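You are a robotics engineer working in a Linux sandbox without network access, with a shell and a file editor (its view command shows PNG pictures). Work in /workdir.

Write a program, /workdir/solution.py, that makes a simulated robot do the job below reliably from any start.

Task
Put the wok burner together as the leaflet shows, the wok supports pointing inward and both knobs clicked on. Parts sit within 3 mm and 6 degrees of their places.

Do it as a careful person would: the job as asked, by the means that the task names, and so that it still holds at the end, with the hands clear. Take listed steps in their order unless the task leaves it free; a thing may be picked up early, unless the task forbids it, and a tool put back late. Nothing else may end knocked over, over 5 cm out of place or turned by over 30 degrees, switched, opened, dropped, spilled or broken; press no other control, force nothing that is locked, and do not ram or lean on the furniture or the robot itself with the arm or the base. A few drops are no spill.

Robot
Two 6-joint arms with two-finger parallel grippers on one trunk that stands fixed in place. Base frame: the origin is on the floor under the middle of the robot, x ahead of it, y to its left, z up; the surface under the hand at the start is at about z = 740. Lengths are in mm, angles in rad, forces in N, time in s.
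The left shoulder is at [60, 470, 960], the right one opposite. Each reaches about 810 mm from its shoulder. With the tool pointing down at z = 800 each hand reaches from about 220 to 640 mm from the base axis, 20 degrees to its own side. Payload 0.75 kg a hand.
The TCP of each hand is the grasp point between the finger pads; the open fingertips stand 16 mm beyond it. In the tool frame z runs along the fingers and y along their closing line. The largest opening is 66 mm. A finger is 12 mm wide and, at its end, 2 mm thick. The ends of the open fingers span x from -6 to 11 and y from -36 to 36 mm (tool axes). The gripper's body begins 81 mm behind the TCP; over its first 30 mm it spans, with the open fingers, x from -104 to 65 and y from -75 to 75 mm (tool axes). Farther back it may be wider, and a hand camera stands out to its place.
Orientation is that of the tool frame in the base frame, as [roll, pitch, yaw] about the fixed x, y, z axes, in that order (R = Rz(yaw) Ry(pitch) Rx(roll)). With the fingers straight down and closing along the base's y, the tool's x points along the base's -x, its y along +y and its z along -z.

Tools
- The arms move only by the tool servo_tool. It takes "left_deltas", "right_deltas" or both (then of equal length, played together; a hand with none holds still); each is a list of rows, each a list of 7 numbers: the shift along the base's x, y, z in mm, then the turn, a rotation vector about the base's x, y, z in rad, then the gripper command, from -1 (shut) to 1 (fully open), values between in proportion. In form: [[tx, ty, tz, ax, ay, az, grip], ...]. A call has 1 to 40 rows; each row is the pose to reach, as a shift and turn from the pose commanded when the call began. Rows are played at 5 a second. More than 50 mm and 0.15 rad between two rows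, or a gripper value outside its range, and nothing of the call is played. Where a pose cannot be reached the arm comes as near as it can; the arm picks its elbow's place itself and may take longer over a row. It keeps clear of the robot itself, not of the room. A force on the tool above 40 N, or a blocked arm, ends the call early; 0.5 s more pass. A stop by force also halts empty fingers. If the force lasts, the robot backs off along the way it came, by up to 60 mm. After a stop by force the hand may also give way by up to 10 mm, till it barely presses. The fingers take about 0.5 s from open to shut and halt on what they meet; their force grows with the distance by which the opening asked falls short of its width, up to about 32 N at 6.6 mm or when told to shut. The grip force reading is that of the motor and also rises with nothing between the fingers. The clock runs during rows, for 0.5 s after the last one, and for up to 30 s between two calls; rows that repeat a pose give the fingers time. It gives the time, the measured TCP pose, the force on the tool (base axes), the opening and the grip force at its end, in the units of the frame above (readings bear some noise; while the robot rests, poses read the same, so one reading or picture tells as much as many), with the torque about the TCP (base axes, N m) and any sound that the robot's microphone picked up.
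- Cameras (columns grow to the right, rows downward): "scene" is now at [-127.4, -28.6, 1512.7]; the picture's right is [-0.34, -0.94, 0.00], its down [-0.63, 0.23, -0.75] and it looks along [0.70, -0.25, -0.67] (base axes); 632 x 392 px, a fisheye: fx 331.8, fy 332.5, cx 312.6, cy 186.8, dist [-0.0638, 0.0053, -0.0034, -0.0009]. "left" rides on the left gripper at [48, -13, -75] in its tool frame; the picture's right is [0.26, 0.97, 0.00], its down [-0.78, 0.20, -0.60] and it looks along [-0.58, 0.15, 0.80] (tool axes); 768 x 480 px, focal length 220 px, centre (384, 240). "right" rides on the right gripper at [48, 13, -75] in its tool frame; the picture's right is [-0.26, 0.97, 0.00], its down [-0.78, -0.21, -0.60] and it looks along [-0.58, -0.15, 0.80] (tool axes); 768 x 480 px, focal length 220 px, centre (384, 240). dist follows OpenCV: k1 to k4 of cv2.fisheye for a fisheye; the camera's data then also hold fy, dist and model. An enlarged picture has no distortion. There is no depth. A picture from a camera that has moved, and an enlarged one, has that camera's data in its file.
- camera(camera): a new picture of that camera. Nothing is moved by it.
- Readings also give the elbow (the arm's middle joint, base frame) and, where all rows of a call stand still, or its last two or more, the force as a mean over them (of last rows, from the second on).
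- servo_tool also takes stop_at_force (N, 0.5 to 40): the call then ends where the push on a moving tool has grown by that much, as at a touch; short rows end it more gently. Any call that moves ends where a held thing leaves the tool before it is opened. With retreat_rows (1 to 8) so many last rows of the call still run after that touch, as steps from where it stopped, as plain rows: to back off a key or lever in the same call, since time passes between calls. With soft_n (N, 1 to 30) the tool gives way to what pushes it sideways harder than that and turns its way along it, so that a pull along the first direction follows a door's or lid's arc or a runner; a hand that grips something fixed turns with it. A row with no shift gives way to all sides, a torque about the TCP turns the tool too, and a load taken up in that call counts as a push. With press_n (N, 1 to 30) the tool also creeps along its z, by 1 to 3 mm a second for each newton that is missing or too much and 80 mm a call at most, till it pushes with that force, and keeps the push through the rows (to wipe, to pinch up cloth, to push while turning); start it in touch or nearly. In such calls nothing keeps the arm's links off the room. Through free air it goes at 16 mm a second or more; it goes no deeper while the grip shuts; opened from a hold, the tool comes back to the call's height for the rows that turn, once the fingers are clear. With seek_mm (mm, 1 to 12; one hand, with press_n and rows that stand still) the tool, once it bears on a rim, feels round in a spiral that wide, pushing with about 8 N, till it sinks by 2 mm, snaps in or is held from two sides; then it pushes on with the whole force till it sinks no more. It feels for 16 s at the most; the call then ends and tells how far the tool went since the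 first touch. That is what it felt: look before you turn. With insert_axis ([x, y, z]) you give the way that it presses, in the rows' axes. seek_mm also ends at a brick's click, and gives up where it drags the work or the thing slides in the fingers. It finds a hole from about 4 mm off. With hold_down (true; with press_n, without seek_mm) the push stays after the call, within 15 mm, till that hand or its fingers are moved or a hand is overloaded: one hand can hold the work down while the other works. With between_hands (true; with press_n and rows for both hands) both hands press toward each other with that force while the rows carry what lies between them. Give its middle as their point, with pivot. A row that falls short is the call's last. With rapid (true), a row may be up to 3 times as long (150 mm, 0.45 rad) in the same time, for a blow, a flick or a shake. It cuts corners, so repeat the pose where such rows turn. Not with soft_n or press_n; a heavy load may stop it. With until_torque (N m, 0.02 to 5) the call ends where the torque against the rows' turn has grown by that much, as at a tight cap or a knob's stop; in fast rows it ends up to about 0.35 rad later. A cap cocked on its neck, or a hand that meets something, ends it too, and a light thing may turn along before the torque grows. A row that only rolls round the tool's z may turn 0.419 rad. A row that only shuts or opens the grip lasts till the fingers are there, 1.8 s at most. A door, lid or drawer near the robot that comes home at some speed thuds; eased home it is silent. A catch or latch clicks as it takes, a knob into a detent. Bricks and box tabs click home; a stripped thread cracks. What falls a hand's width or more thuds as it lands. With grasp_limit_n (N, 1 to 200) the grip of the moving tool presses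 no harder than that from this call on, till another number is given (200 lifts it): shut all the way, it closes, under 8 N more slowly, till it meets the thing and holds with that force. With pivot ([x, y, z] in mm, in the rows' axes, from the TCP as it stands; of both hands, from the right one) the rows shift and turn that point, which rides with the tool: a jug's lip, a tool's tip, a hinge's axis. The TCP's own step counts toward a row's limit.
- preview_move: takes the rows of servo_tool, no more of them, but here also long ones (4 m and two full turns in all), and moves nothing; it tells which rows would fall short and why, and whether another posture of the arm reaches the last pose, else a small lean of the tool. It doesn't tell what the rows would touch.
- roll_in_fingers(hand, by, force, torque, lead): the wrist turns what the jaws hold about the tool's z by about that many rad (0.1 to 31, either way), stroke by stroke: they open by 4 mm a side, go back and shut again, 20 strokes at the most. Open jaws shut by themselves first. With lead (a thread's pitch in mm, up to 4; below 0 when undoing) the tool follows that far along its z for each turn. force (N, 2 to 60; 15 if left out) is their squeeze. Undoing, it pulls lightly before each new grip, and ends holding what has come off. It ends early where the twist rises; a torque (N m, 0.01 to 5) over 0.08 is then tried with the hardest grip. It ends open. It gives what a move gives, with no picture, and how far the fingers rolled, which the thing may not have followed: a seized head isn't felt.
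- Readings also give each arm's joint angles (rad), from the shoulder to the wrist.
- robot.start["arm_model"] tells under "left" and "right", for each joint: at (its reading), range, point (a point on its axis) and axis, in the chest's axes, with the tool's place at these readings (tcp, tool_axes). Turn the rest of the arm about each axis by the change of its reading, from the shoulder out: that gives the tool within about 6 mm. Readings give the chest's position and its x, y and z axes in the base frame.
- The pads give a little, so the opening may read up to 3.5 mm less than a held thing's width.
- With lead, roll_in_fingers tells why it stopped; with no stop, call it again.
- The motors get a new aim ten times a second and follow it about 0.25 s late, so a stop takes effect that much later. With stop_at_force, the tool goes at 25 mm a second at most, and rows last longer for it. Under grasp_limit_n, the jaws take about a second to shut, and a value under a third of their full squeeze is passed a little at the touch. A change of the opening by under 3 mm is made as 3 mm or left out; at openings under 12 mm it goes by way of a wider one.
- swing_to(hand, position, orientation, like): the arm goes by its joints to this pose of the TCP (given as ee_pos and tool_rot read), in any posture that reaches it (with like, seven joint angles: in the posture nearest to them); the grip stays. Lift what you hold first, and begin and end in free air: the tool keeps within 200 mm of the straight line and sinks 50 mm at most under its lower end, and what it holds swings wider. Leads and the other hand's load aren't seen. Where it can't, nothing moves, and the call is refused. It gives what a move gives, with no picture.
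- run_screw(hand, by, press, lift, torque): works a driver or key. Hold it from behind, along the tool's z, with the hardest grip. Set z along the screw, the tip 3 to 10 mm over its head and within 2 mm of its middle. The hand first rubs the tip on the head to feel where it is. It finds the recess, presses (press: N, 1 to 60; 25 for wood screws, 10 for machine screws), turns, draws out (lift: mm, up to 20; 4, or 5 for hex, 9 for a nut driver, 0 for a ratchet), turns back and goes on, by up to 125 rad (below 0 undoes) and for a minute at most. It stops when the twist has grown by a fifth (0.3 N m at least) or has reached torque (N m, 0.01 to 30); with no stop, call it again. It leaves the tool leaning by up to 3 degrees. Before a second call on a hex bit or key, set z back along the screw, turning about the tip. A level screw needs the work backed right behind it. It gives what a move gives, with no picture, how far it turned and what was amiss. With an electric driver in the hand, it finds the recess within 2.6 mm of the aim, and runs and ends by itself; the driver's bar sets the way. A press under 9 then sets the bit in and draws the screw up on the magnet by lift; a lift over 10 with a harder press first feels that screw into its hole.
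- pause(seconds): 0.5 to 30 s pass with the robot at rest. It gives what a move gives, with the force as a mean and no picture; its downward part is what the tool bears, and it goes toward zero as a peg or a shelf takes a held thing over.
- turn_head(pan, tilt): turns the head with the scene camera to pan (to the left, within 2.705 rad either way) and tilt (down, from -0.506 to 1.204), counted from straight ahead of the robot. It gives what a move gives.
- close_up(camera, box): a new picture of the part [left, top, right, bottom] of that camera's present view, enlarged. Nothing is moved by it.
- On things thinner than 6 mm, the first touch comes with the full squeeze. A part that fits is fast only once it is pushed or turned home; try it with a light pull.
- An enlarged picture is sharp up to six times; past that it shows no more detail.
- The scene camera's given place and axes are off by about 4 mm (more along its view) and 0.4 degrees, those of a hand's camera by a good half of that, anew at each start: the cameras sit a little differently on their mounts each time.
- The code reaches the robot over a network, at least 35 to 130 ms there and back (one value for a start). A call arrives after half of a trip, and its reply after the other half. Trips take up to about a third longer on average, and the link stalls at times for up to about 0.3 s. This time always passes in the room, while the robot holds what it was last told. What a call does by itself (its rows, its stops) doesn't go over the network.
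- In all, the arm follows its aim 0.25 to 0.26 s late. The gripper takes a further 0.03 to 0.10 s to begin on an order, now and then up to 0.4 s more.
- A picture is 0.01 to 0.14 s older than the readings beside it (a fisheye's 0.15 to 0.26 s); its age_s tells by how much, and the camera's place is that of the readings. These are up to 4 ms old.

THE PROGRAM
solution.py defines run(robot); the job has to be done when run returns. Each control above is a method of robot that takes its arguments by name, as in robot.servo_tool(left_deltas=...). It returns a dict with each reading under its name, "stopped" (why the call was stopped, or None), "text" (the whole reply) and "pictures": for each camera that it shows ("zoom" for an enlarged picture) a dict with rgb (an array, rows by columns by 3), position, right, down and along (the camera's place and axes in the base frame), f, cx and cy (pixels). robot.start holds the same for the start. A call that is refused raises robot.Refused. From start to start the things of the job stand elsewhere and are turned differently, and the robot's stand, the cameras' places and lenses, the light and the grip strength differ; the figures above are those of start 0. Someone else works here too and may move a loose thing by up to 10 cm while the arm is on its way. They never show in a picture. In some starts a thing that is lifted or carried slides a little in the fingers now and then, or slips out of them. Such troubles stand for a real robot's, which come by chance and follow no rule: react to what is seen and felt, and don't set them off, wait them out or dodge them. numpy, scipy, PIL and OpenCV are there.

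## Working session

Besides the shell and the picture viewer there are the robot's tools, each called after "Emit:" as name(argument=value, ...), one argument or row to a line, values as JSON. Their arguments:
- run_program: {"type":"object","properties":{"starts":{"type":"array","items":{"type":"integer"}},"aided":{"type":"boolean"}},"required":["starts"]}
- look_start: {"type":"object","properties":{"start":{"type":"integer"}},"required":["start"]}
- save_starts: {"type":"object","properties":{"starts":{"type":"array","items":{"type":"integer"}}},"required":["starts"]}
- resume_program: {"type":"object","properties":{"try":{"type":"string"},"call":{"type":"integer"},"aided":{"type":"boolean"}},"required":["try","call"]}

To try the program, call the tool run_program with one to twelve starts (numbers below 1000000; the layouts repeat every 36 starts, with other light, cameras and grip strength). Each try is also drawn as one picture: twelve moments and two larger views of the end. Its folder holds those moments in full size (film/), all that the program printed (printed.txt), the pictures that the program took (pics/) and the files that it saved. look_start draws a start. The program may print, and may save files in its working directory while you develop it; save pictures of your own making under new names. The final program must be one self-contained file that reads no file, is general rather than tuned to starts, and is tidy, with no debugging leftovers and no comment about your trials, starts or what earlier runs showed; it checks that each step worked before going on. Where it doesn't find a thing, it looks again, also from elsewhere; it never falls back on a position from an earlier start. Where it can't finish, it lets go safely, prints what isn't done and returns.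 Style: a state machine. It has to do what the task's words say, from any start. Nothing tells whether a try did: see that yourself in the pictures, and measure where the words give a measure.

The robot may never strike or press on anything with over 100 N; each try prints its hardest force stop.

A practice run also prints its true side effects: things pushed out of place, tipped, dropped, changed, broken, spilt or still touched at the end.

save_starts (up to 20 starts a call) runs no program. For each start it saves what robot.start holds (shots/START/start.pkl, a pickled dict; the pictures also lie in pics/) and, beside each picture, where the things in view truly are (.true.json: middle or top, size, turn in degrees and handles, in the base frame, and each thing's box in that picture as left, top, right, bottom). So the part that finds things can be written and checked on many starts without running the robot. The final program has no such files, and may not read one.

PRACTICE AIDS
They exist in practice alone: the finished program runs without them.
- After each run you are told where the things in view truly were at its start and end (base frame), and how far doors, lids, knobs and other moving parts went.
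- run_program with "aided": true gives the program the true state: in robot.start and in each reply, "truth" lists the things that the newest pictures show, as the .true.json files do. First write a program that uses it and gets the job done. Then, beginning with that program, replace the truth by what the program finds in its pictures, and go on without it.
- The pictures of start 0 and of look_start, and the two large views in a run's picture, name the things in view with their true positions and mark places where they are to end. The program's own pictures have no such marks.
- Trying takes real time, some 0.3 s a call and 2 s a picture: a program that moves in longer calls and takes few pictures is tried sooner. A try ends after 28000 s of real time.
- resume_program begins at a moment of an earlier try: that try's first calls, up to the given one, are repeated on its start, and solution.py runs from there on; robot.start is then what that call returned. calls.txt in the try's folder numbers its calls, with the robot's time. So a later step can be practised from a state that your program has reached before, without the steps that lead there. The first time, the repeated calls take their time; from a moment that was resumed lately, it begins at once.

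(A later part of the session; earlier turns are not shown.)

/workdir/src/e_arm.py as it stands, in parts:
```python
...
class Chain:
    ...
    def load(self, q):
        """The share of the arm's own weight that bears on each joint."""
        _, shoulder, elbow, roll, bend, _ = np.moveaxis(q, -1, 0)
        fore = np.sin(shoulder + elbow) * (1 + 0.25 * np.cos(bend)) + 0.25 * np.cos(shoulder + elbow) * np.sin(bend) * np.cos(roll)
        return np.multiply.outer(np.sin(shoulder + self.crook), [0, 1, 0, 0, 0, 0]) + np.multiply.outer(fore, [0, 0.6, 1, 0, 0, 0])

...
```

```bash
cd /workdir && cat src/g_plan.py src/h_scene.py
```

```text
# ---------------------------------------------------------------- planning

HEADINGS = np.arange(72) * 5 * DEG
LEANS = np.arange(-20, 61, 5) * DEG
PINCH = np.array([2.5, 0.0, 7.0])       # about where the pads touch a part, in tool axes
HOVER = 45.0                            # how high above a grip the hand first looks
TABLE_EDGE = -208.0                     # seen from the frame


def gripper_points(opening):
    """Points on the skin of the fingers, the gripper's body and the camera, in tool axes."""
    points = []
    for z in (16, 11, 6, 0, -7, -15, -24, -34, -45, -56, -68):
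        share = min((16 - z) / 61, 1.0)
        back, front, thick = -2 - 12 * share, 9.5 + 13 * share + 9 * (z < -40), 2 + 22 * share
        points += [(x, side * (opening / 2 + y), z) for side in (-1, 1) for y in (0, thick / 2, thick)
                   for x in np.linspace(back, front, 3)]
    points += [(x, y, -78) for x in (-18, 0, 18) for y in np.linspace(-75, 75, 11)]
    points += [(x, y, z) for x, z in ((35, -68), (53, -68), (60, -78), (66, -95), (66, -125)) for y in np.linspace(-36, 36, 5)]
    points += [(x, y, -90) for x in np.linspace(-104, -30, 6) for y in np.linspace(-40, 40, 5)]
    points += [(x, y, z) for x, y in ((-112, -40), (-112, 40), (0, -75), (0, 75)) for z in (-115, -150)]
    points += [(x, y, z) for x in (-45, 45) for y in (-45, 45) for z in (-190, -240)]
    return np.array(points)


class Relief:
    """The heights of the table and of what stands on it."""

    def __init__(self, things, cell=2.0, corner=(60, -800), size=(940, 1500), margins=(2, 6, 10)):
        self.cell, self.corner = cell, np.array(corner, float)
        heights = np.full((int(size[0] / cell), int(size[1] / cell)), TABLE, np.float32)
        for thing in things:
            reach = max(thing.kind.radius, thing.kind.height) + 10
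            low, high = self.cells(thing.pose[:2, 3] + [[-reach], [reach]], heights.shape)
            patch = heights[low[0]:high[0], low[1]:high[1]]
            patch[:] = np.maximum(patch, self.tops(thing, tuple(low), tuple(high)))
        discs = [cv2.getStructuringElement(cv2.MORPH_ELLIPSE, (2 * int(m / cell) + 1,) * 2) for m in margins]
        self.layers = [cv2.dilate(heights, disc) for disc in discs]

    def cells(self, places, shape):
        return np.clip(np.rint((places - self.corner) / self.cell).astype(int), 0, np.array(shape) - 1)

    def tops(self, thing, low, high):
        key = thing.pose.tobytes(), self.cell, low, high
        if thing.drawn[0] != key:
            xy = np.moveaxis(np.mgrid[low[0]:high[0], low[1]:high[1]], 0, -1) * self.cell + self.corner
            eye, back = thing.pose[:3, 3] + UP * 1e5, inv(thing.pose)
            feet = np.c_[xy.reshape(-1, 2), np.full(xy.size // 2, TABLE)]
            hits = np.minimum(thing.kind.shape.first_hit(apply(back, eye), apply(back, feet)), 1)
            thing.drawn = key, (eye[2] + hits * (TABLE - eye[2])).reshape(xy.shape[:2])
        return thing.drawn[1]

    def headroom(self, points):
        """For each margin, how far the lowest of each row of points stays above everything."""
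        i, j = np.moveaxis(self.cells(points[..., :2], self.layers[0].shape), -1, 0)
        return [(points[..., 2] - layer[i, j]).min(-1) for layer in self.layers]


def spread_points(poses, points):
    return points @ np.swapaxes(poses[..., :3, :3], -1, -2) + poses[..., None, :3, 3]


@functools.lru_cache(maxsize=None)
def grasps(kind):
    """Tool poses in the part's frame, a row for each lean, hold and side and a column for each heading, and their costs."""
    rows, costs = [], []
    for (height, pad), side, lean in itertools.product(kind.holds, (-1, 1) if kind.wall else (0,), LEANS):
        G = np.tile(np.eye(4), (len(HEADINGS), 1, 1))
        G[:, :3, :3] = tool_turn(HEADINGS, lean, -side * kind.slant)
        G[:, :3, 3] = spin(HEADINGS, 2)[..., 1] * side * kind.wall + UP * height - G[:, :3, :3] @ [PINCH[0], 0, pad]
        rows.append(G)
        costs.append(((lean - 10 * DEG) / (28 * DEG)) ** 2 + 0.8 * (pad > kind.holds[0][1]))
    G, cost = np.array(rows), np.tile(np.array(costs)[:, None], len(HEADINGS))
    if kind.turns:
        own = Relief([Thing(kind, upright(0, 0, TABLE))], 0.5, (-100, -100), (200, 200), (0.5, 3))
        touch, near = own.headroom(spread_points(G, gripper_points(kind.width + 5)) + UP * TABLE)
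        cost = np.where(touch > 0.5, cost + 0.9 * (near < 0.5), np.inf)
    return G, cost


def platform_cost(arm, poses, points):
    """The robot keeps clear of its platform by where it reads its gripper to be, and bearing down takes that lower."""
    x, _, z = np.moveaxis(spread_points(arm.chain.forward(arm.solve(poses)), points[points[:, 2] < -60]), -1, 0)
    gap = np.hypot(np.maximum(x - PLATFORM_FRONT, 0), np.maximum(z - 10 - TABLE - PLATFORM_TOP, 0)).min(-1)
    return np.where(gap > 4, 6 * ramp(gap, 22, 8) ** 2, np.inf)


def toil(arm, poses, relief, opening):
    """The cost of having the tool at each pose, and of getting there from above."""
    cost, points = np.maximum(arm.strain(poses), arm.strain(shifted(poses, UP * 50))), gripper_points(opening)
    fine = np.isfinite(cost)
    touch, near, wide = relief.headroom(spread_points(poses[fine], points))
    cost[fine] += np.where(touch > 2, 1.5 * (near < 2) + 0.5 * (wide < 2), np.inf)
    close = np.isfinite(cost) & (poses[..., 0, 3] < PLATFORM_FRONT + 250)
    cost[close] += platform_cost(arm, poses[close], points)
    return cost


def openings(kind):
    """How wide the fingers are to take the part, and to let it go."""
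    return (kind.width + 12,) * 2 if kind.wall else (kind.width + 20, kind.width + 7)


def taking_costs(arm, kind, T, relief):
    G, cost = grasps(kind)
    return cost + toil(arm, T @ G, relief, openings(kind)[0]) + arm.overload(T @ G, kind.weight)


def putting_costs(arm, kind, T, relief):
    """For each grasp, the least cost of putting the part at T in any turn that looks the same."""
    poses = T @ grasps(kind)[0]
    cost = toil(arm, poses, relief, openings(kind)[1]) + 0.25 * arm.overload(poses, kind.weight)
    if kind is RING:
        cost += 9 * ramp(np.arccos(-poses[..., 2, 2]), 18 * DEG, 42 * DEG) ** 2      # a lean brings the camera down to its rim
    repeats = kind.turns or len(HEADINGS)
    return np.tile(cost.reshape(len(cost), repeats, -1).min(1), repeats)


@dataclasses.dataclass
class Plan:
    cost: float
    grasp: np.ndarray             # the tool's pose in the part's frame
    arm: Arm
    part: Thing
    seat: int = None              # where the part goes: onto this seat, or else
    spot: np.ndarray = None       # to this pose on the table, to be taken anew
    landing: np.ndarray = None    # the pose into which it tips from there, if it is being stood up


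def cheapest(kind, costs):
    index = np.unravel_index(costs.argmin(), costs.shape)
    return float(costs[index]), grasps(kind)[0][index]


def direct_plans(arms, part, seats, relief):
    kind, plans = part.kind, []
    for arm in arms:
        taking = taking_costs(arm, kind, part.pose, relief)
        for number, seat in seats.items():
            plans.append(Plan(*cheapest(kind, taking + putting_costs(arm, kind, seat, relief)), arm, part, number))
    return plans


def free_spots(frame, relief, room, inset):
    """Places on the table with so much room round them and so far from its edge, the nearest to the robot's middle first."""
    spots = np.array([frame.pose @ pose((x, y, 0)) for x in np.arange(TABLE_EDGE + inset, 141, 20) for y in range(-420, 421, 20)])
    bare = cv2.distanceTransform((relief.layers[0] < TABLE + 0.5).astype(np.uint8), cv2.DIST_L2, 5) * relief.cell
    rooms = bare[tuple(relief.cells(spots[:, :2, 3], bare.shape).T)]
    return sorted(spots[rooms >= min(room, rooms.max() - 10)], key=lambda T: math.hypot(T[0, 3] - 250, T[1, 3]))


def some_of(items, count):
    """Up to count of the items: most of the first ones, and few of the last."""
    return [items[k] for k in np.unique((np.linspace(0, 1, count) ** 3 * len(items)).astype(int)) if k < len(items)]


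def crowding(kind, spot, relief):
    """For each heading of a part at a spot, the cost of its standing near other things."""
    poses = np.tile(spot, (len(HEADINGS), 1, 1))
    poses[:, :3, :3] = spot[:3, :3] @ spin(HEADINGS, 2)
    _, near, wide = relief.headroom(spread_points(poses, kind.shape.edges[::3, :3]))
    return np.where(near > -1, 2.0 * (wide < -1), np.inf)


def relay_plan(arms, part, seats, frame, relief):
    """The best way to set the part down where, and so turned that, a hand can then bring it to a seat."""
    kind, (G, own) = part.kind, grasps(part.kind)
    taking = [taking_costs(arm, kind, part.pose, relief) for arm in arms]
    seating = [own + np.min([putting_costs(arm, kind, S, relief) for S in seats.values()], 0) for arm in arms]
    best, foot = Plan(np.inf, G[0, 0], arms[0], part), kind.wall or 16
    spots = [(spot, crowding(kind, spot, relief)) for spot in free_spots(frame, relief, foot + 12, min(foot + 12, 60))]
    for spot, crowded in some_of([pair for pair in spots if np.isfinite(pair[1]).any()], 60):
        there = [taking_costs(arm, kind, spot, relief) - np.minimum(own, 99) for arm in arms]
        for k in np.flatnonzero(np.isfinite(crowded if kind.turns else crowded[:1])):
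            turned = [np.roll(cost, -k, axis=1) for cost in there]
            at_once = min((a + b).min() for a, b in zip(turned, seating))
            by_a_third_grip = [(a + own).min() + b.min() + 3 for a, b in zip(turned, seating)]
            for arm, a, b, by_other_hand in zip(arms, taking, turned, by_a_third_grip[::-1]):
                cost, grasp = cheapest(kind, a + (b if kind.turns else b.min(1, keepdims=True)))
                cost += crowded[k] + min(at_once, by_other_hand)
                if cost < best.cost:
                    best = Plan(cost, grasp, arm, part, spot=spot @ upright(0, 0, 0, HEADINGS[k]))
    return best


@functools.lru_cache(maxsize=None)
def odd_grasps(kind):
    """Fingertip grasps for a part that lies askew: a row for each heading and end, a column for each lean all round."""
    ends = (49,) if kind is HEAD else (kind.holds[-1][0] - 1, 9)
    G = np.tile(np.eye(4), (len(kind.axes) * len(ends), len(HEADINGS), 1, 1))
    for row, (heading, height) in zip(G, itertools.product(kind.axes, ends)):
        row[:, :3, :3] = tool_turn(heading * DEG, HEADINGS)
        row[:, :3, 3] = UP * height - row[:, :3, :3] @ [PINCH[0], 0, 10]
    x, y, z = np.moveaxis(spread_points(np.linalg.inv(G), kind.shape.edges[:, :3]), -1, 0)
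    share = np.minimum((16 - z) / 61, 1)
    beside = np.maximum(np.maximum(-0.8 - 12.7 * share - x, x - 8.6 - 13.1 * share), z - 16)
    swept = (np.abs(y) > kind.width / 2 + 1) & (np.abs(y) < openings(kind)[0] / 2 + 3 + 22 * share)
    room = np.where(swept | (z < -60), beside, 10).min(-1)
    beyond = np.abs(G[..., 2, 3] + 16 * G[..., 2, 2] - kind.height / 2) > kind.height / 2 - 4
    return G, np.where(room > 1, 3 * ramp(room, 5, 1) + 3 * beyond, np.inf)


def odd_costs(arm, kind, poses, relief):
    """For each pose of the part, the cost of each odd grasp. The fingers have to close level."""
    G, costs = odd_grasps(kind)[0], []
    for batch in np.array_split(poses, len(poses) // 24 + 1):
        tools = batch[:, None, None] @ G
        lean = np.arctan2(-tools[..., 2, 0], -tools[..., 2, 2])
        level = (np.abs(tools[..., 2, 1]) < 0.06) & (lean > -38 * DEG) & (lean < 57 * DEG)
        costs.append(np.full(level.shape, np.inf))
        costs[-1][level] = (toil(arm, tools[level], relief, openings(kind)[0]) + arm.overload(tools[level], kind.weight)
                            + ((lean[level] - 8 * DEG) / (30 * DEG)) ** 2)
    return np.concatenate(costs)


def righting_plan(arms, part, frame, relief):
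    """The first of at most three moves that stand a fallen part up. Each may leave it to tip the last bit by itself."""
    kind, (G, own) = part.kind, odd_grasps(part.kind)
    spots = some_of(free_spots(frame, relief, kind.radius + 40, 70), 16)
    places = np.array([spot @ upright(0, 0, 0, yaw) @ rest for rest in kind.rests for spot in spots for yaw in HEADINGS[::4]])
    slacks = np.arange(-1, 2) if kind is HEAD else np.arange(-5, 6)
    there = [odd_costs(arm, kind, shifted(places, UP * 5), relief) for arm in arms]
    left = np.where(places[:, 2, 2] > 0.98, np.linalg.norm(places[:, :3, 3] - part.middle, axis=1) / 400, np.inf)
    for _ in range(3):
        putting = [cost + left[:, None, None] for cost in there]
        onward = [np.array([np.roll(cost.min(0), -k, 1) + own + 0.08 * k * k + 4 for k in slacks]) for cost in putting]
        left = np.min([left] + [(cost + after.min(0)).min((1, 2)) for cost, after in zip(there, onward)], 0)
    count = kind.turns or len(HEADINGS)
    spins = np.array([upright(0, 0, 0, k * 2 * math.pi / count) for k in range(count)])
    totals = np.array([odd_costs(arm, kind, part.pose @ spins, relief)[:, None] + after for arm, after in zip(arms, onward)])
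    a, turn, slack, row, lean = np.unravel_index(totals.argmin(), totals.shape)
    last = (lean + slacks[slack]) % len(HEADINGS)
    landing, grasp = places[putting[a][:, row, last].argmin()], spins[turn] @ G[row, lean]
    spot = landing @ G[row, last] @ inv(grasp)
    return Plan(float(totals.min()), grasp, arms[a], part, None, shifted(spot, UP * (TABLE - kind.heights(spot)[0])),
                landing @ inv(spins[turn]))


def easiest_turn(arm, kind, T, grasp, relief, count):
    """Of count turns of the part at T, the one in which the hand best lets it go, and its cost."""
    options = np.array([T @ upright(0, 0, 0, k * 2 * math.pi / count) for k in range(count)])
    costs = toil(arm, options @ grasp, relief, openings(kind)[1])
    return options[costs.argmin()], float(costs.min())


def unloading_spot(arm, kind, grasp, meant, spots, relief):
    """The best pose on the table for a part that is held unlike it was meant: upright, or so near that it rights itself."""
    here, opening, options = (arm.tool @ inv(grasp))[:3, 3], openings(kind)[1], []
    for share in (0.0, 0.5, 1.0):
        tilted = pose(turn=rot(rotvec(meant @ inv(grasp)) * share))
        foot, tips = kind.heights(tilted)[0], apply(tilted @ grasp, gripper_points(opening))[:, 2].min() - 3
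        places = np.array(spots)[:, None] @ pose(turn=spin(HEADINGS[::2], 2)) @ shifted(tilted, -UP * min(foot, tips))
        costs = toil(arm, places @ grasp, relief, opening) + np.linalg.norm(places[..., :3, 3] - here, axis=-1) / 200
        costs += (angle_between(tilted[:3, 2], UP) / (8 * DEG)) ** 2 + max(foot - tips, 0) / 2
        options.append((costs.min(), places[np.unravel_index(costs.argmin(), costs.shape)]))
    return min(options, key=lambda option: option[0])


def route(arm, goal, relief, points):
    """Joint positions that lead up, and those that lead across and down to the goal, with the points (tool axes) kept clear."""
    start, best = arm.tool, None
    for height in TABLE + np.array([60, 100, 130, 160, 190, 220, 260, 300, 340]):
        up, down = (arm.line(T, shifted(T, UP * max(height - T[2, 3], 0))) for T in (start, goal))
        a, b = up[-1], down[-1]
        for tucked in (0.0, 0.25, 0.5):
            via = np.minimum((a + b) / 2 + tucked * np.array([0, -1, 1, 0, 0, 0]), arm.chain.limits[:, 1] - 0.1)
            shares = np.linspace(0, 1, int(np.abs(b - a).max() / 0.03) + 3)[:, None]
            path = np.vstack([a + (via - a) * shares, via + (b - via) * shares])
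            room = relief.headroom(spread_points(arm.chain.forward(path + arm.errors), points))[2].min()
            if best is None or room > best[0] + 3:
                best = room, (up, [via] + down[::-1])
            if room > 14:
                return best[1]
    trace("route room", best[0])  # dev
    return best[1]


# ---------------------------------------------------------------- what stands where

WORKTOP = np.array([[-222.0, -540.0], [460.0, 540.0]])        # its corners, seen from the frame
STANDING = spread(5, 0.3, 0.2, 5)
PAINTED = {BLACK: (HEAD, SUPPORT, BLACK_KNOB), BRASS: (LARGE_CAP, SMALL_CAP), RED: (RED_KNOB,)}

Sighting = collections.namedtuple("Sighting", "quality thing")


def settle(view, kind, T, screens, covariance=STANDING):
    """Fits a thing that lies about at T, and tells how well it fits."""
    thing = Thing(kind, T)
    match = fit(view, [thing.body], thing.middle, covariance, (8, 4, 2.5, 1.5), screens)
    shift = (apply(match.motion, thing.middle) - thing.middle) * [1, 1, 0]
    thing.pose = twist(thing.middle, shift, UP * yaw_of(match.motion)) @ T
    return Sighting(match.quality, thing)


def seek(view, kind, place, span, yaws, screens, rest=np.eye(4), covariance=STANDING):
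    """The best sighting of a kind of thing within span of a place."""
    poses = [upright(*place[:2], TABLE, yaw) @ rest for yaw in yaws]
    return settle(view, kind, scan(view, kind.shape, poses, span, max(3, span / 12))[0], screens, covariance)


def best_of(sightings):
    return max(sightings, key=lambda sighting: sighting.quality)


def recognise(view, kind, place, span, rests, screens, covariance=STANDING):
    """The best sighting of a kind of thing near a place, in any of the rests and at any turn."""
    sightings = []
    for rest in rests:
        yaws = kind.yaws(10 * DEG) if abs(rest[2, 2]) > 0.98 else HEADINGS[::2]
        for group in np.array_split(yaws, len(yaws) // 12 + 1):
            sightings.append(seek(view, kind, place, span, group, screens, rest, covariance))
    return best_of(sightings)


class Scene:
    def __init__(self, robot):
        self.robot = robot
        self.platform = Thing(PLATFORM, upright(0, 0, TABLE))
        self.frame = self.leaflet = self.room = self.lens = None
        self.parts = []
        self.fallen = set()               # the kinds of which a part may have fallen over

    @property
    def things(self):
        return [thing for thing in (self.frame, self.leaflet, self.room, self.platform, *self.parts) if thing]

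    def seated(self, kind):
        return [part for part in self.parts if part.kind is kind and part.seat is not None]

    def loose(self, kind=None):
        return [part for part in self.parts if kind in (None, part.kind) and part.seat is None]

    def missing(self, kind):
        return kind.count - len(self.seated(kind)) - len(self.loose(kind))

    def screens(self, *without):
        """The bodies that may hide something."""
        bodies = [thing.body for thing in self.things if thing not in (self.room, self.platform, *without)]
        return bodies + [(PLATFORM.shape, shifted(self.platform.pose, (-7, 0, -6)))]

    def on_worktop(self, points):
        local = apply(inv(self.frame.pose), points)[..., :2]
        return ((local > WORKTOP[0]) & (local < WORKTOP[1])).all(-1)

    def picture(self, points=None):
        """A picture of the scene camera, enlarged to take in the points if there are any."""
        if points is None:
            picture = self.robot.camera(camera="scene")["pictures"]["scene"]
            view = self.lens = View(picture, (1, 1, 1))
        else:
            picture = self.robot.close_up(camera="scene", box=enlargement(self.lens, points))["pictures"]["zoom"]
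            view = View(picture, (1, 1, 1))
            view.screen([thing.body for thing in (self.leaflet,) if thing])
        middle = (420, -50) if points is None else np.mean(points, 0)
        return View(picture, table_colour(view, middle, 190))

    def find_frame(self):
        """Finds the frame and the leaflet behind it. What is on the frame goes with it."""
        view = self.picture()
        poses = [upright(450, y, TABLE, yaw) for y in (-250, 0, 250) for yaw in np.arange(-40, 50, 10) * DEG]
        rough = Thing(FRAME, scan(view, FRAME.shape, poses, 220, 12)[0])
        view = self.picture(rough.bounds(50))
        mounted = [part for part in self.parts if part.seat is not None]
        screens = [(part.kind.shape, rough.pose @ inv(self.frame.pose) @ part.pose) for part in mounted]
        quality, frame = best_of(settle(view, FRAME, rough.pose @ upright(0, 0, 0, k * math.pi / 2), screens) for k in range(4))
        quality, frame = settle(view, FRAME, frame.pose, screens)
        trace("frame", quality, frame.pose[:2, 3], yaw_of(frame.pose) / DEG)  # dev
        if quality < 0.35:
            return False
        for part in mounted:
            part.pose = frame.pose @ inv(self.frame.pose) @ part.pose
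        self.frame, self.room = frame, Thing(SURROUNDINGS, frame.pose)
        guess = frame.pose @ pose((260, 0, 0))
        view = self.picture(apply(guess, list(itertools.product((-40, 140), (-310, 310), (0, 280)))))
        quality, self.leaflet = seek(view, LEAFLET, guess[:, 3], 110, yaw_of(guess) + np.arange(-9, 10, 3) * DEG, [frame.body])
        trace("leaflet", quality, (inv(frame.pose) @ self.leaflet.pose)[:2, 3], yaw_of(self.leaflet.pose) / DEG)  # dev
        show("leaflet", view, [self.leaflet.body, frame.body])  # dev
        return True

    def unchanged(self):
        """Whether one picture still shows the frame and each loose part where they were."""
        view = self.picture()
        scores = [scan(view, thing.kind.shape, [thing.pose], 9, 3)[1] for thing in (self.frame, *self.loose())]
        trace("roll call", np.array(scores) * 100)  # dev
        if scores[0] < 0.1:
            self.find_frame()
        return min(scores) > 0.1

    def twists(self, parts):
        """By what angle the scene camera shows each part that is on the frame turned from its believed pose."""
        view = self.picture(self.frame.bounds(0))
        frame = settle(view, FRAME, self.frame.pose, self.screens(self.frame)).thing
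        view.pose = self.frame.pose @ inv(frame.pose) @ view.pose
        matches = [fit(view, [part.body], part.pose[:3, 3], spread(1.5, 1, 0.5, 5), (6, 3, 1.5), self.screens(part)) for part in parts]
        trace("twists", np.array([(*part.middle[:2], match.quality * 100, (yaw_of(match.motion @ part.pose)) / DEG) for part, match in zip(parts, matches)]).ravel())  # dev
        show("review", view, [(part.kind.shape, match.motion @ part.pose) for part, match in zip(parts, matches)], self.screens(*parts))  # dev
        return [yaw_of(match.motion) if match.quality > 0.3 else 0.0 for match in matches]

    def survey(self):
        """Finds the loose parts anew. Those that the scene camera cannot see are believed to be where they were."""
        before = self.loose()
        self.parts = [part for part in self.parts if part not in before]
        for y in (-330, 330, 0):
            view = self.picture(apply(self.frame.pose, list(itertools.product((-222, 400), (y - 220, y + 220), (0, 50)))))
            self.take_stock(view)
            show("survey", view, [thing.body for thing in self.parts + [self.frame]])  # dev
        for part in before:
            counts = [len(Contour(self.lens, [part.body], screens).points) for screens in (self.screens(), ())]
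            if self.missing(part.kind) and counts[0] < 0.6 * counts[1] and self.is_free(part):
                self.parts.append(part)

    def is_free(self, part):
        """Whether no other part is known to stand in its place."""
        return all(norm(part.middle - other.middle) > 22 for other in self.loose())

    def take_stock(self, view, in_front=()):
        """Adds the missing parts that the view shows on the worktop."""
        def note(sighting):
            quality, part = sighting
            whole = in_front or view.shows(view.project(part.bounds(0))).all()
            trace("  sighting", part.kind.name, quality, part.middle, part.pose[2, :3], bool(whole))  # dev
            clear = quality > (0.4 if part.kind.shape.faint else 0.6)
            if clear and whole and self.missing(part.kind) and self.on_worktop(part.middle) and self.is_free(part):
                self.parts.append(part)
                view.screen([part.body])

        view.screen([*in_front, *self.screens()])
        places = apply(self.frame.pose, [(x, y, 0) for x in range(-140, 400, 120) for y in range(-480, 481, 120)])
        for kind in (RING, PAN):
            if self.missing(kind):
                rough = [scan(view, kind.shape, [pose(place)], 88, 8) for place in places if view.shows(view.project(place))]
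                rough = sorted(rough, key=lambda found: -found[1])[:4]
                if rough:
                    note(best_of(settle(view, kind, T, [*in_front, *self.screens()]) for T, _ in rough))
        pixels = np.stack(np.meshgrid(*map(np.arange, view.size)), -1)
        places = view.on_plane(pixels, TABLE + 15)
        depths = (places - view.eye) @ view.pose[:3, 2]
        for paint, kinds in PAINTED.items():
            blobs = (view.map(paint, 1.0) > 0.5) & self.on_worktop(places) & (depths > 0)
            for _ in range(14):
                if not any(self.missing(kind) for kind in kinds):
                    break
                girth = cv2.distanceTransform((blobs & (view.clear > 0.5)).astype(np.uint8), cv2.DIST_L2, 3) * depths / view.f
                peak = np.unravel_index(girth.argmax(), girth.shape)
                if girth[peak] < 4.5:
                    break
                screens = [*in_front, *self.screens()]
                note(best_of(recognise(view, kind, places[peak], 55 if kind is HEAD else 15,
                                       kind.rests if kind in self.fallen else kind.rests[:1], screens) for kind in kinds))
                blobs &= np.linalg.norm(places - places[peak], axis=2) > 20
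```

```bash
cd /workdir && cat src/a_geom.py src/b_shape.py; cat devhooks.py build.sh sub.py tr.sh odd.sh; ls; ls runs | tail -30
```

```text
import collections
import contextlib
import dataclasses
import functools
import itertools
import math

import cv2
import numpy as np
from scipy.spatial import ConvexHull
from scipy.spatial.transform import Rotation

cv2.setNumThreads(1)

UP = np.array([0.0, 0.0, 1.0])
DEG = math.pi / 180


# ---------------------------------------------------------------- rigid motions

def rot(vector):
    return cv2.Rodrigues(np.asarray(vector, float))[0]


def rotvec(matrix):
    return Rotation.from_matrix(matrix[:3, :3]).as_rotvec()


def pose(place=(0, 0, 0), turn=np.eye(3)):
    """A rigid motion, or one for each of many turns."""
    T = np.zeros(np.shape(turn)[:-2] + (4, 4))
    T[..., :3, :3], T[..., :3, 3], T[..., 3, 3] = turn, place, 1
    return T


def upright(x, y, z, yaw=0.0):
    return pose((x, y, z), rot(UP * yaw))


def inv(T):
    return pose(-T[:3, :3].T @ T[:3, 3], T[:3, :3].T)


def apply(T, points):
    return np.asarray(points, float) @ T[:3, :3].T + T[:3, 3]


def shifted(T, shift):
    T = T.copy()
    T[..., :3, 3] += shift
    return T


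def twist(pivot, shift, turn):
    """The motion that turns about the pivot and then shifts."""
    R = rot(turn)
    return pose(pivot - R @ pivot + shift, R)


def norm(v):
    return float(np.linalg.norm(v))


def unit(v):
    v = np.asarray(v, float)
    return v / np.maximum(np.linalg.norm(v, axis=-1, keepdims=True), 1e-12)


def wrap(angle, period=2 * math.pi):
    return (angle + period / 2) % period - period / 2


def yaw_of(T):
    return math.atan2(T[1, 0] - T[0, 1], T[0, 0] + T[1, 1])


def angle_between(a, b):
    return math.atan2(norm(np.cross(a, b)), float(np.dot(a, b)))


def turn_onto(a, b):
    """The shortest rotation vector that takes direction a onto b."""
    return unit(np.cross(a, b)) * angle_between(a, b)


# ---------------------------------------------------------------- shapes

BLUE, BRASS, RED, BLACK, STEEL, WHITE, GREY = range(7)


class Shape:
    """A rigid body made of convex blocks and of bodies turned about upright axes."""

    def __init__(self, step=2.0, faint=False):
        self.step = step
        self.faint = faint                 # coloured like the table, so known by its edges alone
        self.edges = np.zeros((0, 13))     # point, tangent, the two face normals, paint
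        self.cones = np.zeros((0, 7))      # x, y, r0, z0, r1, z1, paint
        self.planes = []                   # the faces of each block
        self.extent = 0.0                  # how far it reaches from its origin

    def _add_edges(self, points, tangents, first, second, paint):
        columns = [np.broadcast_to(c, points.shape) for c in (points, tangents, first, second)]
        self.edges = np.vstack([self.edges, np.c_[np.hstack(columns), np.full(len(points), paint)]])

    def block(self, corners, paint, drawn=True):
        corners = np.asarray(corners, float)
        hull = ConvexHull(corners)
        self.extent = max(self.extent, *np.linalg.norm(corners, axis=1))
        self.planes.append(np.unique(hull.equations.round(5), axis=0))
        for i, neighbours in enumerate(hull.neighbors if drawn else ()):
            for k, j in enumerate(neighbours):
                first, second = hull.equations[[i, j], :3]
                if j > i and first @ second < 0.999:
                    a, b = corners[np.delete(hull.simplices[i], k)]
                    count = int(norm(b - a) / self.step)
                    along = (np.arange(count)[:, None] + 0.5) / max(count, 1)
                    self._add_edges(a + along * (b - a), unit(b - a), first, second, paint)
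        return self

    def box(self, xs, ys, zs, paint, at=np.eye(4), bevel=0.0, drawn=True):
        corners = np.array(list(itertools.product(xs, ys, zs)), float)
        if bevel:
            inward = np.sign(corners.mean(0) - corners) * bevel
            corners = np.vstack([corners + inward * (1 - axis) for axis in np.eye(3)])
        return self.block(apply(at, corners), paint, drawn)

    def turned(self, profile, paint, x=0.0, y=0.0):
        """The profile lists (radius, height) upward along the outside."""
        profile = np.array(profile, float)
        self.extent = max(self.extent, *np.linalg.norm(profile, axis=1) + math.hypot(x, y))
        run = unit(np.diff(profile, axis=0))
        normals = np.c_[run[:, 1], -run[:, 0]]
        for a, b in zip(profile, profile[1:]):
            self.cones = np.vstack([self.cones, [x, y, *a, *b, paint]])
        closed = np.allclose(profile[0], profile[-1])
        for i in range(0 if closed else 1, len(profile) - 1):
            radius, z = profile[i]
            count = int(np.clip(2 * math.pi * radius / self.step, 20, 180))
            angles = np.arange(count) * 2 * math.pi / count
            out = np.c_[np.cos(angles), np.sin(angles), np.zeros(count)]
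            faces = [out * n[0] + UP * n[1] for n in (normals[i - 1], normals[i])]
            self._add_edges(out * radius + [x, y, z], np.cross(UP, out), *faces, paint)
        return self

    def outline(self, eye):
        """Points on the contours as seen from the eye, before any hiding.

        Gives points, tangents, outward directions, paints and which are silhouettes."""
        e = self.edges
        sight = unit(eye - e[:, :3])
        first, second = (sight * e[:, 6:9]).sum(1), (sight * e[:, 9:12]).sum(1)
        sharp = (e[:, 6:9] * e[:, 9:12]).sum(1) < 0.8
        rim = first * second < 0
        keep = rim | (sharp & (np.minimum(first, second) > 0.1))
        rows = [np.c_[e[keep, :6], e[keep, 6:9] + e[keep, 9:12], e[keep, 12], rim[keep]]]
        for x, y, r0, z0, r1, z1, paint in self.cones:
            length = math.hypot(r1 - r0, z1 - z0)
            count = int(length / self.step)
            far = math.hypot(eye[0] - x, eye[1] - y)
            if z1 <= z0 or count == 0 or far < 1e-6:
                continue
            cosine = (r0 + (r1 - r0) * (eye[2] - z0) / (z1 - z0)) / far
            if abs(cosine) >= 1:
                continue
            along = (np.arange(count)[:, None] + 0.5) / count
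            for side in (-1, 1):
                angle = math.atan2(eye[1] - y, eye[0] - x) + side * math.acos(cosine)
                out = np.array([math.cos(angle), math.sin(angle), 0.0])
                a, b = out * r0 + [x, y, z0], out * r1 + [x, y, z1]
                rest = np.r_[(b - a) / length, out, paint, 1]
                rows.append(np.c_[a + along * (b - a), np.tile(rest, (count, 1))])
        rows = np.vstack(rows)
        return rows[:, :3], rows[:, 3:6], rows[:, 6:9], rows[:, 9].astype(int), rows[:, 10] > 0

    def first_hit(self, eye, points):
        """How far each ray from the eye gets, as a share of the way to its point."""
        ray = points - eye
        hit = np.full(len(points), np.inf)
        with np.errstate(divide="ignore", invalid="ignore"):
            for planes in self.planes:
                rate = ray @ planes[:, :3].T
                share = -(planes[:, :3] @ eye + planes[:, 3]) / rate
                enter = np.where(rate < 0, share, 0).max(1)
                leave = np.where(rate >= 0, share, np.inf).min(1)
                hit = np.where((enter < leave) & (enter > 0), np.minimum(hit, enter), hit)
            if len(self.cones):
                x, y, r0, z0, r1, z1, _ = self.cones.T
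                dx, dy, dz = ray.T[:, :, None]
                ex, ey = eye[0] - x, eye[1] - y
                flat = z0 == z1
                slope = np.where(flat, 0, (r1 - r0) / (z1 - z0))
                at_eye = r0 + slope * (eye[2] - z0)
                a = dx * dx + dy * dy - (slope * dz) ** 2
                b = dx * ex + dy * ey - slope * dz * at_eye
                root = np.sqrt(b * b - a * (ex * ex + ey * ey - at_eye ** 2))
                for share in ((-b - root) / a, (-b + root) / a):
                    z = eye[2] + share * dz
                    ok = ~flat & (share > 0) & ((z - z0) * (z - z1) <= 0)
                    hit = np.minimum(hit, np.where(ok, share, np.inf).min(1))
                share = (z0 - eye[2]) / dz
                radius = np.hypot(ex + share * dx, ey + share * dy)
                ok = flat & (share > 0) & ((radius - r0) * (radius - r1) <= 0)
                hit = np.minimum(hit, np.where(ok, share, np.inf).min(1))
        return hit



# ---- dev hooks
import os, time, pickle
np.set_printoptions(precision=1, suppress=True, linewidth=200)
_T0 = time.time(); _N = [0, 1]
def trace(*a):
    with open('trace.txt', 'a') as f:
        print(*[('%.2f' % x if isinstance(x, float) else x) for x in a], file=f)
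def show(tag, view, bodies, screens=()):
    im = np.clip(view.image * 170, 0, 255).astype(np.uint8)[:, :, ::-1].copy()
    c = Contour(view, bodies, screens, True).search(4)
    if len(c.points):
        ok = agreement(c.offsets, c.merits, np.zeros(len(c.points)), 1.5)[1]
        for p, r, w in zip(c.pixels, c.rims, ok):
            cv2.circle(im, (int(p[0] * 16), int(p[1] * 16)), 12, ((0, 255, 0) if r else (255, 255, 0)) if w > 0.3 else (255, 0, 255), -1, cv2.LINE_AA, 4)
    os.makedirs('v', exist_ok=True); _N[0] += 1
    cv2.imwrite('v/%03d_%s.jpg' % (_N[0], tag), im, [cv2.IMWRITE_JPEG_QUALITY, 88])
    with open('trace.txt', 'r+') as f:
        s = f.read(); f.seek(len(s) - 1); f.write(' #%d\n' % _N[0])

_LOG = {'moves': [], 'fits': []}
def trace_reply(arm, reply):
    arm.last = reply
    extra = [l for l in reply["text"].splitlines() if not l.startswith(("left_", "right_", "chest", "head", "t:", "left joints allow", "right joints allow"))]
    if extra: trace("!!", *extra)
def log_move(arm, start, aim, rows):
    import sys
    _LOG['moves'].append(dict(side=arm.side, start=start, aim=aim, end=arm.joints, cmd=arm.command, way=arm.way, burden=arm.burden, trim=arm.trim, rows=rows, by=[sys._getframe(k).f_code.co_name for k in (2, 3, 4)]))
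def _name(shape):
    return next((k.name for k in (FRAME, LEAFLET, *STEPS) if k.shape is shape), None) or float(np.abs(shape.edges[:, 1]).min() * 2)
def log_fit(tag, view, bodies, screens, **more):
    _LOG['fits'].append(dict(tag=tag, n=_N[0] + 1, meta=view.meta, pose=view.pose, bodies=[(_name(s), T) for s, T in bodies], screens=[(_name(s), T) for s, T in screens], **more))
    if tag == 'placed': flush_logs()
def flush_logs():
    pickle.dump(_LOG, open('log.pkl', 'wb'))
#!/bin/bash
# build.sh dev [extra files] | final
cd /workdir
if [ "$1" = final ]; then cat src/[a-y]_*.py | grep -v '# dev$' > solution.py
else shift; cat src/[a-y]_*.py devhooks.py "$@" > solution.py; fi
python3 -m py_compile solution.py && wc -l solution.py
def sub(f,a,b,n=1):
    s=open(f).read(); assert a in s,(f,a); open(f,'w').write(s.replace(a,b,n))
def between(f,a,b,new):
    s=open(f).read(); i=s.index(a); j=s.index(b,i+1) if b else len(s); open(f,'w').write(s[:i]+new+s[j:])
#!/bin/bash
# compact trace: one line per part
for r in "$@"; do echo; echo -n "#### $r"; grep -v -E "assembly|  frame|  head|sighting|^roll call|^lower |^at grasp|^push" runs/$r/trace.txt | sed -E 's/ +/ /g; s/\[ /[/g; s/ \]/]/g' | awk '
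/^==/{printf "\n%s", $0; next}
/^calibrate/{printf " %s", $3; next}
/^look around/{printf " | around"; next}
/^look/{printf " L%s", $2; if($2<0.5) printf "%s",$NF; next}
/^ hold/{if($2<0.55) printf " h%s%s",$2,$NF; next}
/^recognise/{next}
/^carry/{printf " c%s", $3; next}
/^line up/{printf " ^"; next}
/^lowered/{printf " v%s,%s,%s", $2,$3,$4; next}
/^placed/{printf " P%s %s,%s,%s %s", $2,$3,$4,$5,$NF; next}
{printf " | %s", substr($0,1,200)}' | tr -d '[]' | sed 's/ spot None//; s/ 0\./ ./g; s/L0\./L./g; s/h0\./h./g'; done; echo
#!/bin/bash
# only the lines with something unusual
./tr.sh "$@" | awk '/^####/{print substr($0,1,110); next} {n=gsub(/\^/,"^"); if (n>4 || /DROP|LOST|BLOCK|ASIDE|NOT SEATED|NO PLAN|GIVE|route room| h\.[0-4]| L\.[0-5]|P0\.[0-4]|centre|thud/ || $0 ~ /cost ([5-9]|[1-9][0-9])\./) print substr($0,1,'${W:-420}')}' | sed -E 's/ \|  searched [.0-9]+ [.0-9]+//g; s/( \| around)+/ | around+/g; s/ \(the readings are from after the stop\)//g; s/; the commanded pose is now the measured one//g'
__pycache__
an1.py
an10.py
an11.py
an12.py
an13.py
an14.py
an15.py
an16.py
an2.py
an3.py
an4.py
an5.py
an6.py
an7.py
an8.py
an9.py
armerr.pkl
build.sh
cmp.py
dev.py
devhooks.py
ed.py
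exp.py
exp2.py
exp3.py
exp4.py
exp5.py
exp6.py
exp_photo.py
fing.py
fing2.py
fitlib.py
frame0.py
frame1.py
frame2.py
head.txt
i_task_old.py
lib0.py
miss.py
mont.py
obs6.pkl
odd.sh
parts1.py
pics
runs
shots
solution.py
src
start0
sub.py
t1.py
t10.py
t11.py
t12.py
t13.py
t14.py
t15.py
t2.py
t2a.txt
t2b.txt
t3.txt
t4.py
t5.py
t5a.txt
t5b.txt
t6.py
t7.py
t8.py
t9.py
tr.sh
truthscene.py
v
020_start16
020_start17
020_start6
020_start7
020_start9
021_start1
021_start13
021_start5
021_start9
022_start5
023_start17
023_start37
023_start45
023_start48
024_start1
024_start10
024_start12
024_start14
024_start15
024_start16
024_start17
024_start5
025_start13
025_start17
025_start18
025_start19
025_start2
025_start3
025_start4
025_start8
```

```bash
cd /workdir && grep -n "black knob" runs/025_start13/trace.txt | head; awk '/== black knob/{f=1} f' runs/025_start13/trace.txt | cut -c1-400 | head -80
```

```text
17:  sighting black knob 0.98 [478.  232.1 751. ] [0. 0. 1.] True
572:== black knob left [478.  232.1] seat 0 spot None lean 40.00 cost 3.73
601:look around left [300. 300. 970.] ['black knob'] #175
602:  sighting black knob 0.41 [ 444.8 -652.3  755.7] [-1.  0.  0.] True
603:  sighting black knob 0.35 [ 408.9 -652.1  755.7] [-1.  0.  0.] True
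604:  sighting black knob 0.43 [ 393.  -652.   755.7] [-1.  0.  0.] True
605:look around right [ 300. -300.  970.] ['black knob'] #176
606:look around left [540. 380. 970.] ['black knob'] #177
607:look around right [ 540. -380.  970.] ['black knob'] #178
608:look around left [480. 100. 970.] ['black knob'] #179
== black knob left [478.  232.1] seat 0 spot None lean 40.00 cost 3.73
recognise 0.72 0.72 [0. 0. 1.] 0.00
look 0.72 [ 0.6 -1.8  0. ] [-1.2  5.3 38. ] [ 24.3  28.  -51.4 -65.1  53.2  31.9] #163
look 0.57 [-0.  0. -0.] [-0.5  0.4 17.2] [ 22.4  27.5 -52.1 -64.1  52.   31.4] #164
at grasp [ 0.4  0.4 -0.3]
  hold 0.60 gap 30.90 [-0.  -1.9 -0. ] [-1.1  0.3  0.1] #165
carry cost 1.14
  assembly 0.76 [ 20.6  16.  -50.1 -63.6  50.4  23.8] #166
  assembly 0.85 [ 20.4  16.8 -51.1 -62.5  50.7  23.2]
  hold 0.65 gap 30.90 [-0.1 -0.3 -0.1] [-0.2  0.1 -0. ] #167
line up [-3.6  1.4 38.8] tilt 0.66 turn 0.00
  assembly 0.68 [ 20.5  17.1 -51.9 -63.5  50.4  23.9]
  hold 0.70 gap 30.90 [ 0.  -0.  -0.1] [ 0.1 -0.1  0. ] #168
line up [-1.4 -1.6 22.2] tilt 0.54 turn 0.00
  assembly 0.75 [ 20.9  17.8 -52.5 -64.2  50.9  24.8]
  hold 0.72 gap 30.90 [0.  0.1 0.1] [0.1 0.1 0. ] #169
line up [ 0.9  2.5 15. ] tilt 0.84 turn 0.00
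  assembly 0.79 [ 20.7  17.8 -52.5 -64.9  51.4  25. ]
  hold 0.74 gap 30.90 [-0.1 -0.1 -0. ] [-0.1  0.  -0. ] #170
line up [ 1.1  0.6 17.4] tilt 0.09 turn 0.00
lower 11 [-1.2  0.  12.7]
  assembly 0.73 [ 20.5  17.8 -52.8 -65.4  52.2  25.8]
  hold 0.71 gap 30.90 [-0.2 -0.5  0.1] [-1.6  0.7 -0. ] #171
lowered [0.  0.2 5.7] tilt 1.43
!! left hand out of reach, approached as far as the arm can: row 1 (row 1: the arm can't take that pose from this posture; short by 0.0 mm and 0.052 rad)
BLOCKED release out of reach
DROP OUT gap 38.10
LOST #172 #173 #174
  searched 0.00 0.00
look around left [300. 300. 970.] ['black knob'] #175
  sighting black knob 0.41 [ 444.8 -652.3  755.7] [-1.  0.  0.] True
  sighting black knob 0.35 [ 408.9 -652.1  755.7] [-1.  0.  0.] True
  sighting black knob 0.43 [ 393.  -652.   755.7] [-1.  0.  0.] True
look around right [ 300. -300.  970.] ['black knob'] #176
look around left [540. 380. 970.] ['black knob'] #177
look around right [ 540. -380.  970.] ['black knob'] #178
look around left [480. 100. 970.] ['black knob'] #179
  sighting black knob 0.67 [330.5 -56.8 755.7] [-1.  0.  0.] True
  sighting black knob 0.76 [330.4 -69.7 755.7] [-1.  0.  0.] True
look around right [ 480. -100.  970.] ['black knob'] #180
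  sighting black knob 0.41 [ 990.4 -646.9  755.7] [-1.  0.  0.] True
  sighting black knob 0.57 [ 956.8 -642.5  755.7] [-1.  0.  0.] True
look around left [200.  80. 970.] ['black knob'] #181
  sighting wok support 0.35 [ 935.1 -635.7  757. ] [0. 0. 1.] True
look around right [200. -80. 970.] ['black knob'] #182
NO PLAN black knob #183 #184 #185
  searched 0.00 0.00
look around left [300. 300. 970.] ['black knob'] #186
  sighting black knob 0.35 [ 407.6 -650.7  755.7] [-1.  0.  0.] True
  sighting black knob 0.43 [ 391.  -650.6  755.7] [-1.  0.  0.] True
  sighting black knob 0.42 [ 442.8 -651.   755.7] [-1.  0.  0.] True
look around right [ 300. -300.  970.] ['black knob'] #187
look around left [540. 380. 970.] ['black knob'] #188
look around right [ 540. -380.  970.] ['black knob'] #189
  sighting black knob 0.75 [332.3  65.3 755.7] [-1.  0.  0.] True
look around left [480. 100. 970.] ['black knob'] #190
  sighting black knob 0.73 [330.3 -65.1 755.7] [-1.  0.  0.] True
look around right [ 480. -100.  970.] ['black knob'] #191
  sighting black knob 0.41 [ 997.5 -654.1  755.7] [-1.  0.  0.] True
  sighting black knob 0.50 [ 959.8 -647.8  755.7] [-1.  0.  0.] True
look around left [200.  80. 970.] ['black knob'] #192
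  sighting wok support 0.33 [ 936.7 -636.3  757. ] [0. 0. 1.] True
look around right [200. -80. 970.] ['black knob'] #193
NO PLAN black knob #194 #195 #196
  searched 0.00 0.00
look around left [300. 300. 970.] ['black knob'] #197
  sighting black knob 0.42 [ 442.8 -651.7  755.7] [-1.  0.  0.] True
  sighting black knob 0.37 [ 407.9 -651.4  755.7] [-1.  0.  0.] True
look around right [ 300. -300.  970.] ['black knob'] #198
look around left [540. 380. 970.] ['black knob'] #199
look around right [ 540. -380.  970.] ['black knob'] #200
  sighting black knob 0.74 [332.3  64.6 755.7] [-1.  0.  0.] True
look around left [480. 100. 970.] ['black knob'] #201
  sighting black knob 0.45 [331.1 -62.8 755.7] [-1.  0.  0.] True
  sighting black knob 0.69 [330.4 -76.9 755.7] [-1.  0.  0.] True
look around right [ 480. -100.  970.] ['black knob'] #202
  sighting black knob 0.43 [1002.2 -657.4  755.7] [-1.  0.  0.] True
  sighting black knob 0.49 [ 963.9 -651.2  755.7] [-1.  0.  0.] True
look around left [200.  80. 970.] ['black knob'] #203
  sighting burner head 0.41 [ 951.6 -648.   767.5] [0. 0. 1.] True
```

```bash
cd /workdir && grep -n -B25 -A25 "BLOCKED release" runs/025_start18/trace.txt | cut -c1-500 | head -120; ls runs/025_start18; sed -n 1,5p runs/025_start18/calls.txt
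```

```text
529-  hold 0.75 gap 30.70 [-0.  0.  0.] [0.1 0.  0. ] #148
530-line up [-1.1 -2.7 21.6] tilt 0.66 turn 0.00
531-  assembly 0.83 [  6.4 -10.4   5.1 -11.9  42.   22.4]
532-  hold 0.74 gap 30.70 [ 0.  -0.1 -0. ] [-0.1 -0.1 -0. ] #149
533-line up [ 0.1 -1.3 18.3] tilt 0.18 turn 0.00
534-lower 11 [ 0.2  0.2 12. ]
535-lower 2.00 [-0.5  0.   8.7]
536-lower 2.00 [-0.7 -0.1  8.6]
537-  assembly 0.79 [  6.4 -10.2   4.4 -12.2  43.7  21.6]
538-  hold 0.77 gap 30.70 [ 0.1 -0.   0. ] [-0.2 -0.2  0. ] #150
539-lowered [ 0.1 -0.2  8.3] tilt 0.57
540-  assembly 0.74 [  6.4  -9.2   3.6 -12.1  42.9  21.7]
541-  hold 0.75 gap 30.70 [-0.   0.1  0.1] [ 0.2  0.  -0. ] #151
542-line up [-0.8 -3.3 21.4] tilt 0.60 turn 0.00
543-  assembly 0.78 [  6.9  -9.7   1.8 -12.3  44.1  22.3]
544-  hold 0.76 gap 30.70 [-0. -0. -0.] [-0.   0.2 -0. ] #152
545-line up [-2.6 -0.3 21.3] tilt 0.92 turn 0.00
546-  assembly 0.77 [  6.9  -8.5   1.3 -12.8  45.8  22.7]
547-  hold 0.74 gap 30.70 [ 0.1 -0.  -0.1] [ 0.  -0.1 -0. ] #153
548-line up [ 0.4 -0.1 17.8] tilt 0.20 turn 0.00
549-lower 11 [ 0.5  0.7 12.7]
550-  assembly 0.80 [  6.5  -8.3  -0.7 -13.3  46.7  22.1]
551-  hold 0.75 gap 30.70 [ 0. -0.  0.] [ 0.  -0.3  0. ] #154
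552-lowered [ 0.8 -0.5  3.8] tilt 0.79
553-!! left hand out of reach, approached as far as the arm can: row 1 (row 1: the arm can't take that pose from this posture; short by 0.0 mm and 0.07 rad)
554:BLOCKED release out of reach
555-DROP OUT gap 37.70
556-BLOCKED drop_out fell short
557-  searched 0.21 0.55
558-  assembly 0.55 [  4.5  -8.7  19.6 -69.4  28.7 -62.1]
559-  assembly 0.73 [  4.5  -9.1  19.9 -68.   27.2 -63.1]
560-  assembly 0.58 [  4.6  -8.9  20.2 -68.2  27.1 -62.5]
561-placed 0.70 [0.1 0.1 1.4] [-0.1 -0.   0. ] #155
562-push [ 0.1 -1.4 -0.8] [-0.7  0.5 14.2]
563-push [-0.5 -2.3 -1.8] [-0.1  2.2 21.9]
564-!! heard: snap
565-push [-0.8 -2.3 -2.3] [-0.3  1.  23.7]
566-roll call [20.4 67.5]
567-== black knob left [255.1 285.1] seat None spot [320.   36.8] lean 10.00 cost 2.77
568-recognise 0.62 0.62 [0. 0. 1.] 0.00
569-look 0.64 [-2.3 -1.8  0. ] [ 2.2  2.6 44.4] [  8.6  -6.8  -0.4 -11.6  46.4  21.9] #156
570-look 0.68 [ 0.   0.  -0.1] [-1.1 -1.  24.8] [  6.   -7.9  -0.4 -14.6  48.9  22.3] #157
571-at grasp [-0.5 -0.9  0.5]
572-  hold 0.47 gap 30.70 [ 0.6  0.4 -0. ] [-0.3  0.3 -0. ] #158
573-  hold 0.43 gap 30.70 [ 0.1 -0.   0. ] [-0.3 -0.1 -0. ] #159
574-set down [ 2.3 -2.3  2.4]
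575-roll call [20.4 47.2]
576-== black knob right [320.   36.8] seat 0 spot None lean 5.00 cost 0.20
577-recognise 0.84 0.84 [0. 0. 1.] 0.04
578-look 0.83 [  2.7 -10.6   0. ] [-9.  14.  42.2] [ 16.3  -3.2  19.1 -64.8  22.  -62.1] #160
579-look 0.68 [-0.  -0.1  0. ] [ 1.6 -1.8 22.8] [ 16.   -2.3  16.4 -65.   20.2 -62. ] #161
calls.txt
film
film.png
log.pkl
pics
printed.txt
solution.py
trace.txt
v
1 2.0 s swing_to
2 3.7 s swing_to
3 5.1 s turn_head
4 5.2 s camera
5 6.1 s close_up
```

```bash
cd /workdir && cat > an17.py <<'E'
import pickle, numpy as np, sys
np.set_printoptions(precision=3, suppress=True, linewidth=200)
L=pickle.load(open(sys.argv[1]+'/log.pkl','rb'))
M=L['moves']
idx=[i for i,m in enumerate(M) if 'aim_at' in m['by']]
for i in range(idx[int(sys.argv[2])]-3, idx[int(sys.argv[2])]+4):
    m=M[i]; print(i,m['side'],m['by'],'end',m['end'],'cmd',m['cmd'])
E
python3 an17.py runs/025_start13 -1; python3 - <<'E'
import pickle
s=pickle.load(open('/workdir/shots/0/start.pkl','rb'))
print(s['arm_model']['left']['range'])
print(s['text'][:3000])
E
grep -c . runs/025_start13/calls.txt; ls runs/025_start13/pics | tail -70 | head -40
```

```text
300 left ['nudge', 'line_up', 'run'] end [-1.03   1.046  0.82   0.005  0.577  0.05 ] cmd [-1.027  1.04   0.811  0.002  0.575  0.052]
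301 left ['nudge', 'line_up', 'run'] end [-1.029  1.049  0.829  0.004  0.588  0.049] cmd [-1.027  1.039  0.833  0.002  0.582  0.053]
302 left ['nudge', 'line_up', 'run'] end [-1.027  1.041  0.843  0.001  0.566  0.055] cmd [-1.027  0.989  0.818  0.009  0.567  0.047]
303 left ['nudge', 'aim_at', 'enter'] end [-1.034  1.054  0.834  0.018  0.561  0.04 ] cmd [-1.034  1.05   0.815  0.011  0.559  0.045]
304 left ['follow', 'glide', 'let_go'] end [-1.034  0.949  0.844  0.022  0.738  0.037] cmd [-1.034  0.894  0.831  0.023  0.738  0.037]
305 left ['follow', 'park', 'survey'] end [ 0.028 -0.661  2.266  0.061  1.352  0.025] cmd [ 0.039 -0.682  2.269  0.058  1.356  0.029]
306 left ['follow', 'travel', 'look_around'] end [-0.626 -0.125  2.05   0.045  1.283 -0.253] cmd [-0.627 -0.124  2.042  0.047  1.275 -0.256]
[[-3.05433, 3.05433], [-1.81514, 1.22173], [0.0, 0.0], [0.03491, 3.10669], [-3.05433, 3.05433], [-1.8326, 2.19911], [-3.05433, 3.05433]]
t: 0.0
left_ee_pos: [338.6, 102.7, 1047.5]
left_tool_rot: [3.133, -0.009, 3.14]
left_force: [-0.7, -0.3, -0.6]
left_torque: [-0.03, 0.0, 0.03]
left_finger_gap: 66.0
left_finger_force: 0.1
left_joint angles: [0.922, 0.374, 0.0, 1.098, 0.002, 1.682, 0.918]
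left_elbow: [159.9, 339.0, 1218.0]
right_ee_pos: [327.2, -134.6, 1024.6]
right_tool_rot: [-3.131, -0.007, -3.14]
right_force: [0.4, 0.0, 1.1]
right_torque: [-0.02, -0.01, 0.0]
right_finger_gap: 66.0
right_finger_force: 0.0
right_joint angles: [0.897, 0.248, 0.0, 1.361, 0.0, 1.545, 0.895]
right_elbow: [141.8, -367.2, 1236.1]
chest position: [-0.0, 0.1, 959.9]
chest axes: [[1.0, -0.0002, 0.0], [0.0002, 1.0, 0.0], [0.0, 0.0, 1.0]]
head pan, tilt: [-0.346, 0.73]
787
725_left.json
725_left.png
729_right.json
729_right.png
733_zoom.json
733_zoom.png
734_zoom.json
734_zoom.png
735_zoom.json
735_zoom.png
737_left.json
737_left.png
741_right.json
741_right.png
745_left.json
745_left.png
749_right.json
749_right.png
753_left.json
753_left.png
757_right.json
757_right.png
762_left.json
762_left.png
766_right.json
766_right.png
769_zoom.json
769_zoom.png
770_zoom.json
770_zoom.png
771_zoom.json
771_zoom.png
773_left.json
773_left.png
777_right.json
777_right.png
781_left.json
781_left.png
785_right.json
785_right.png
```

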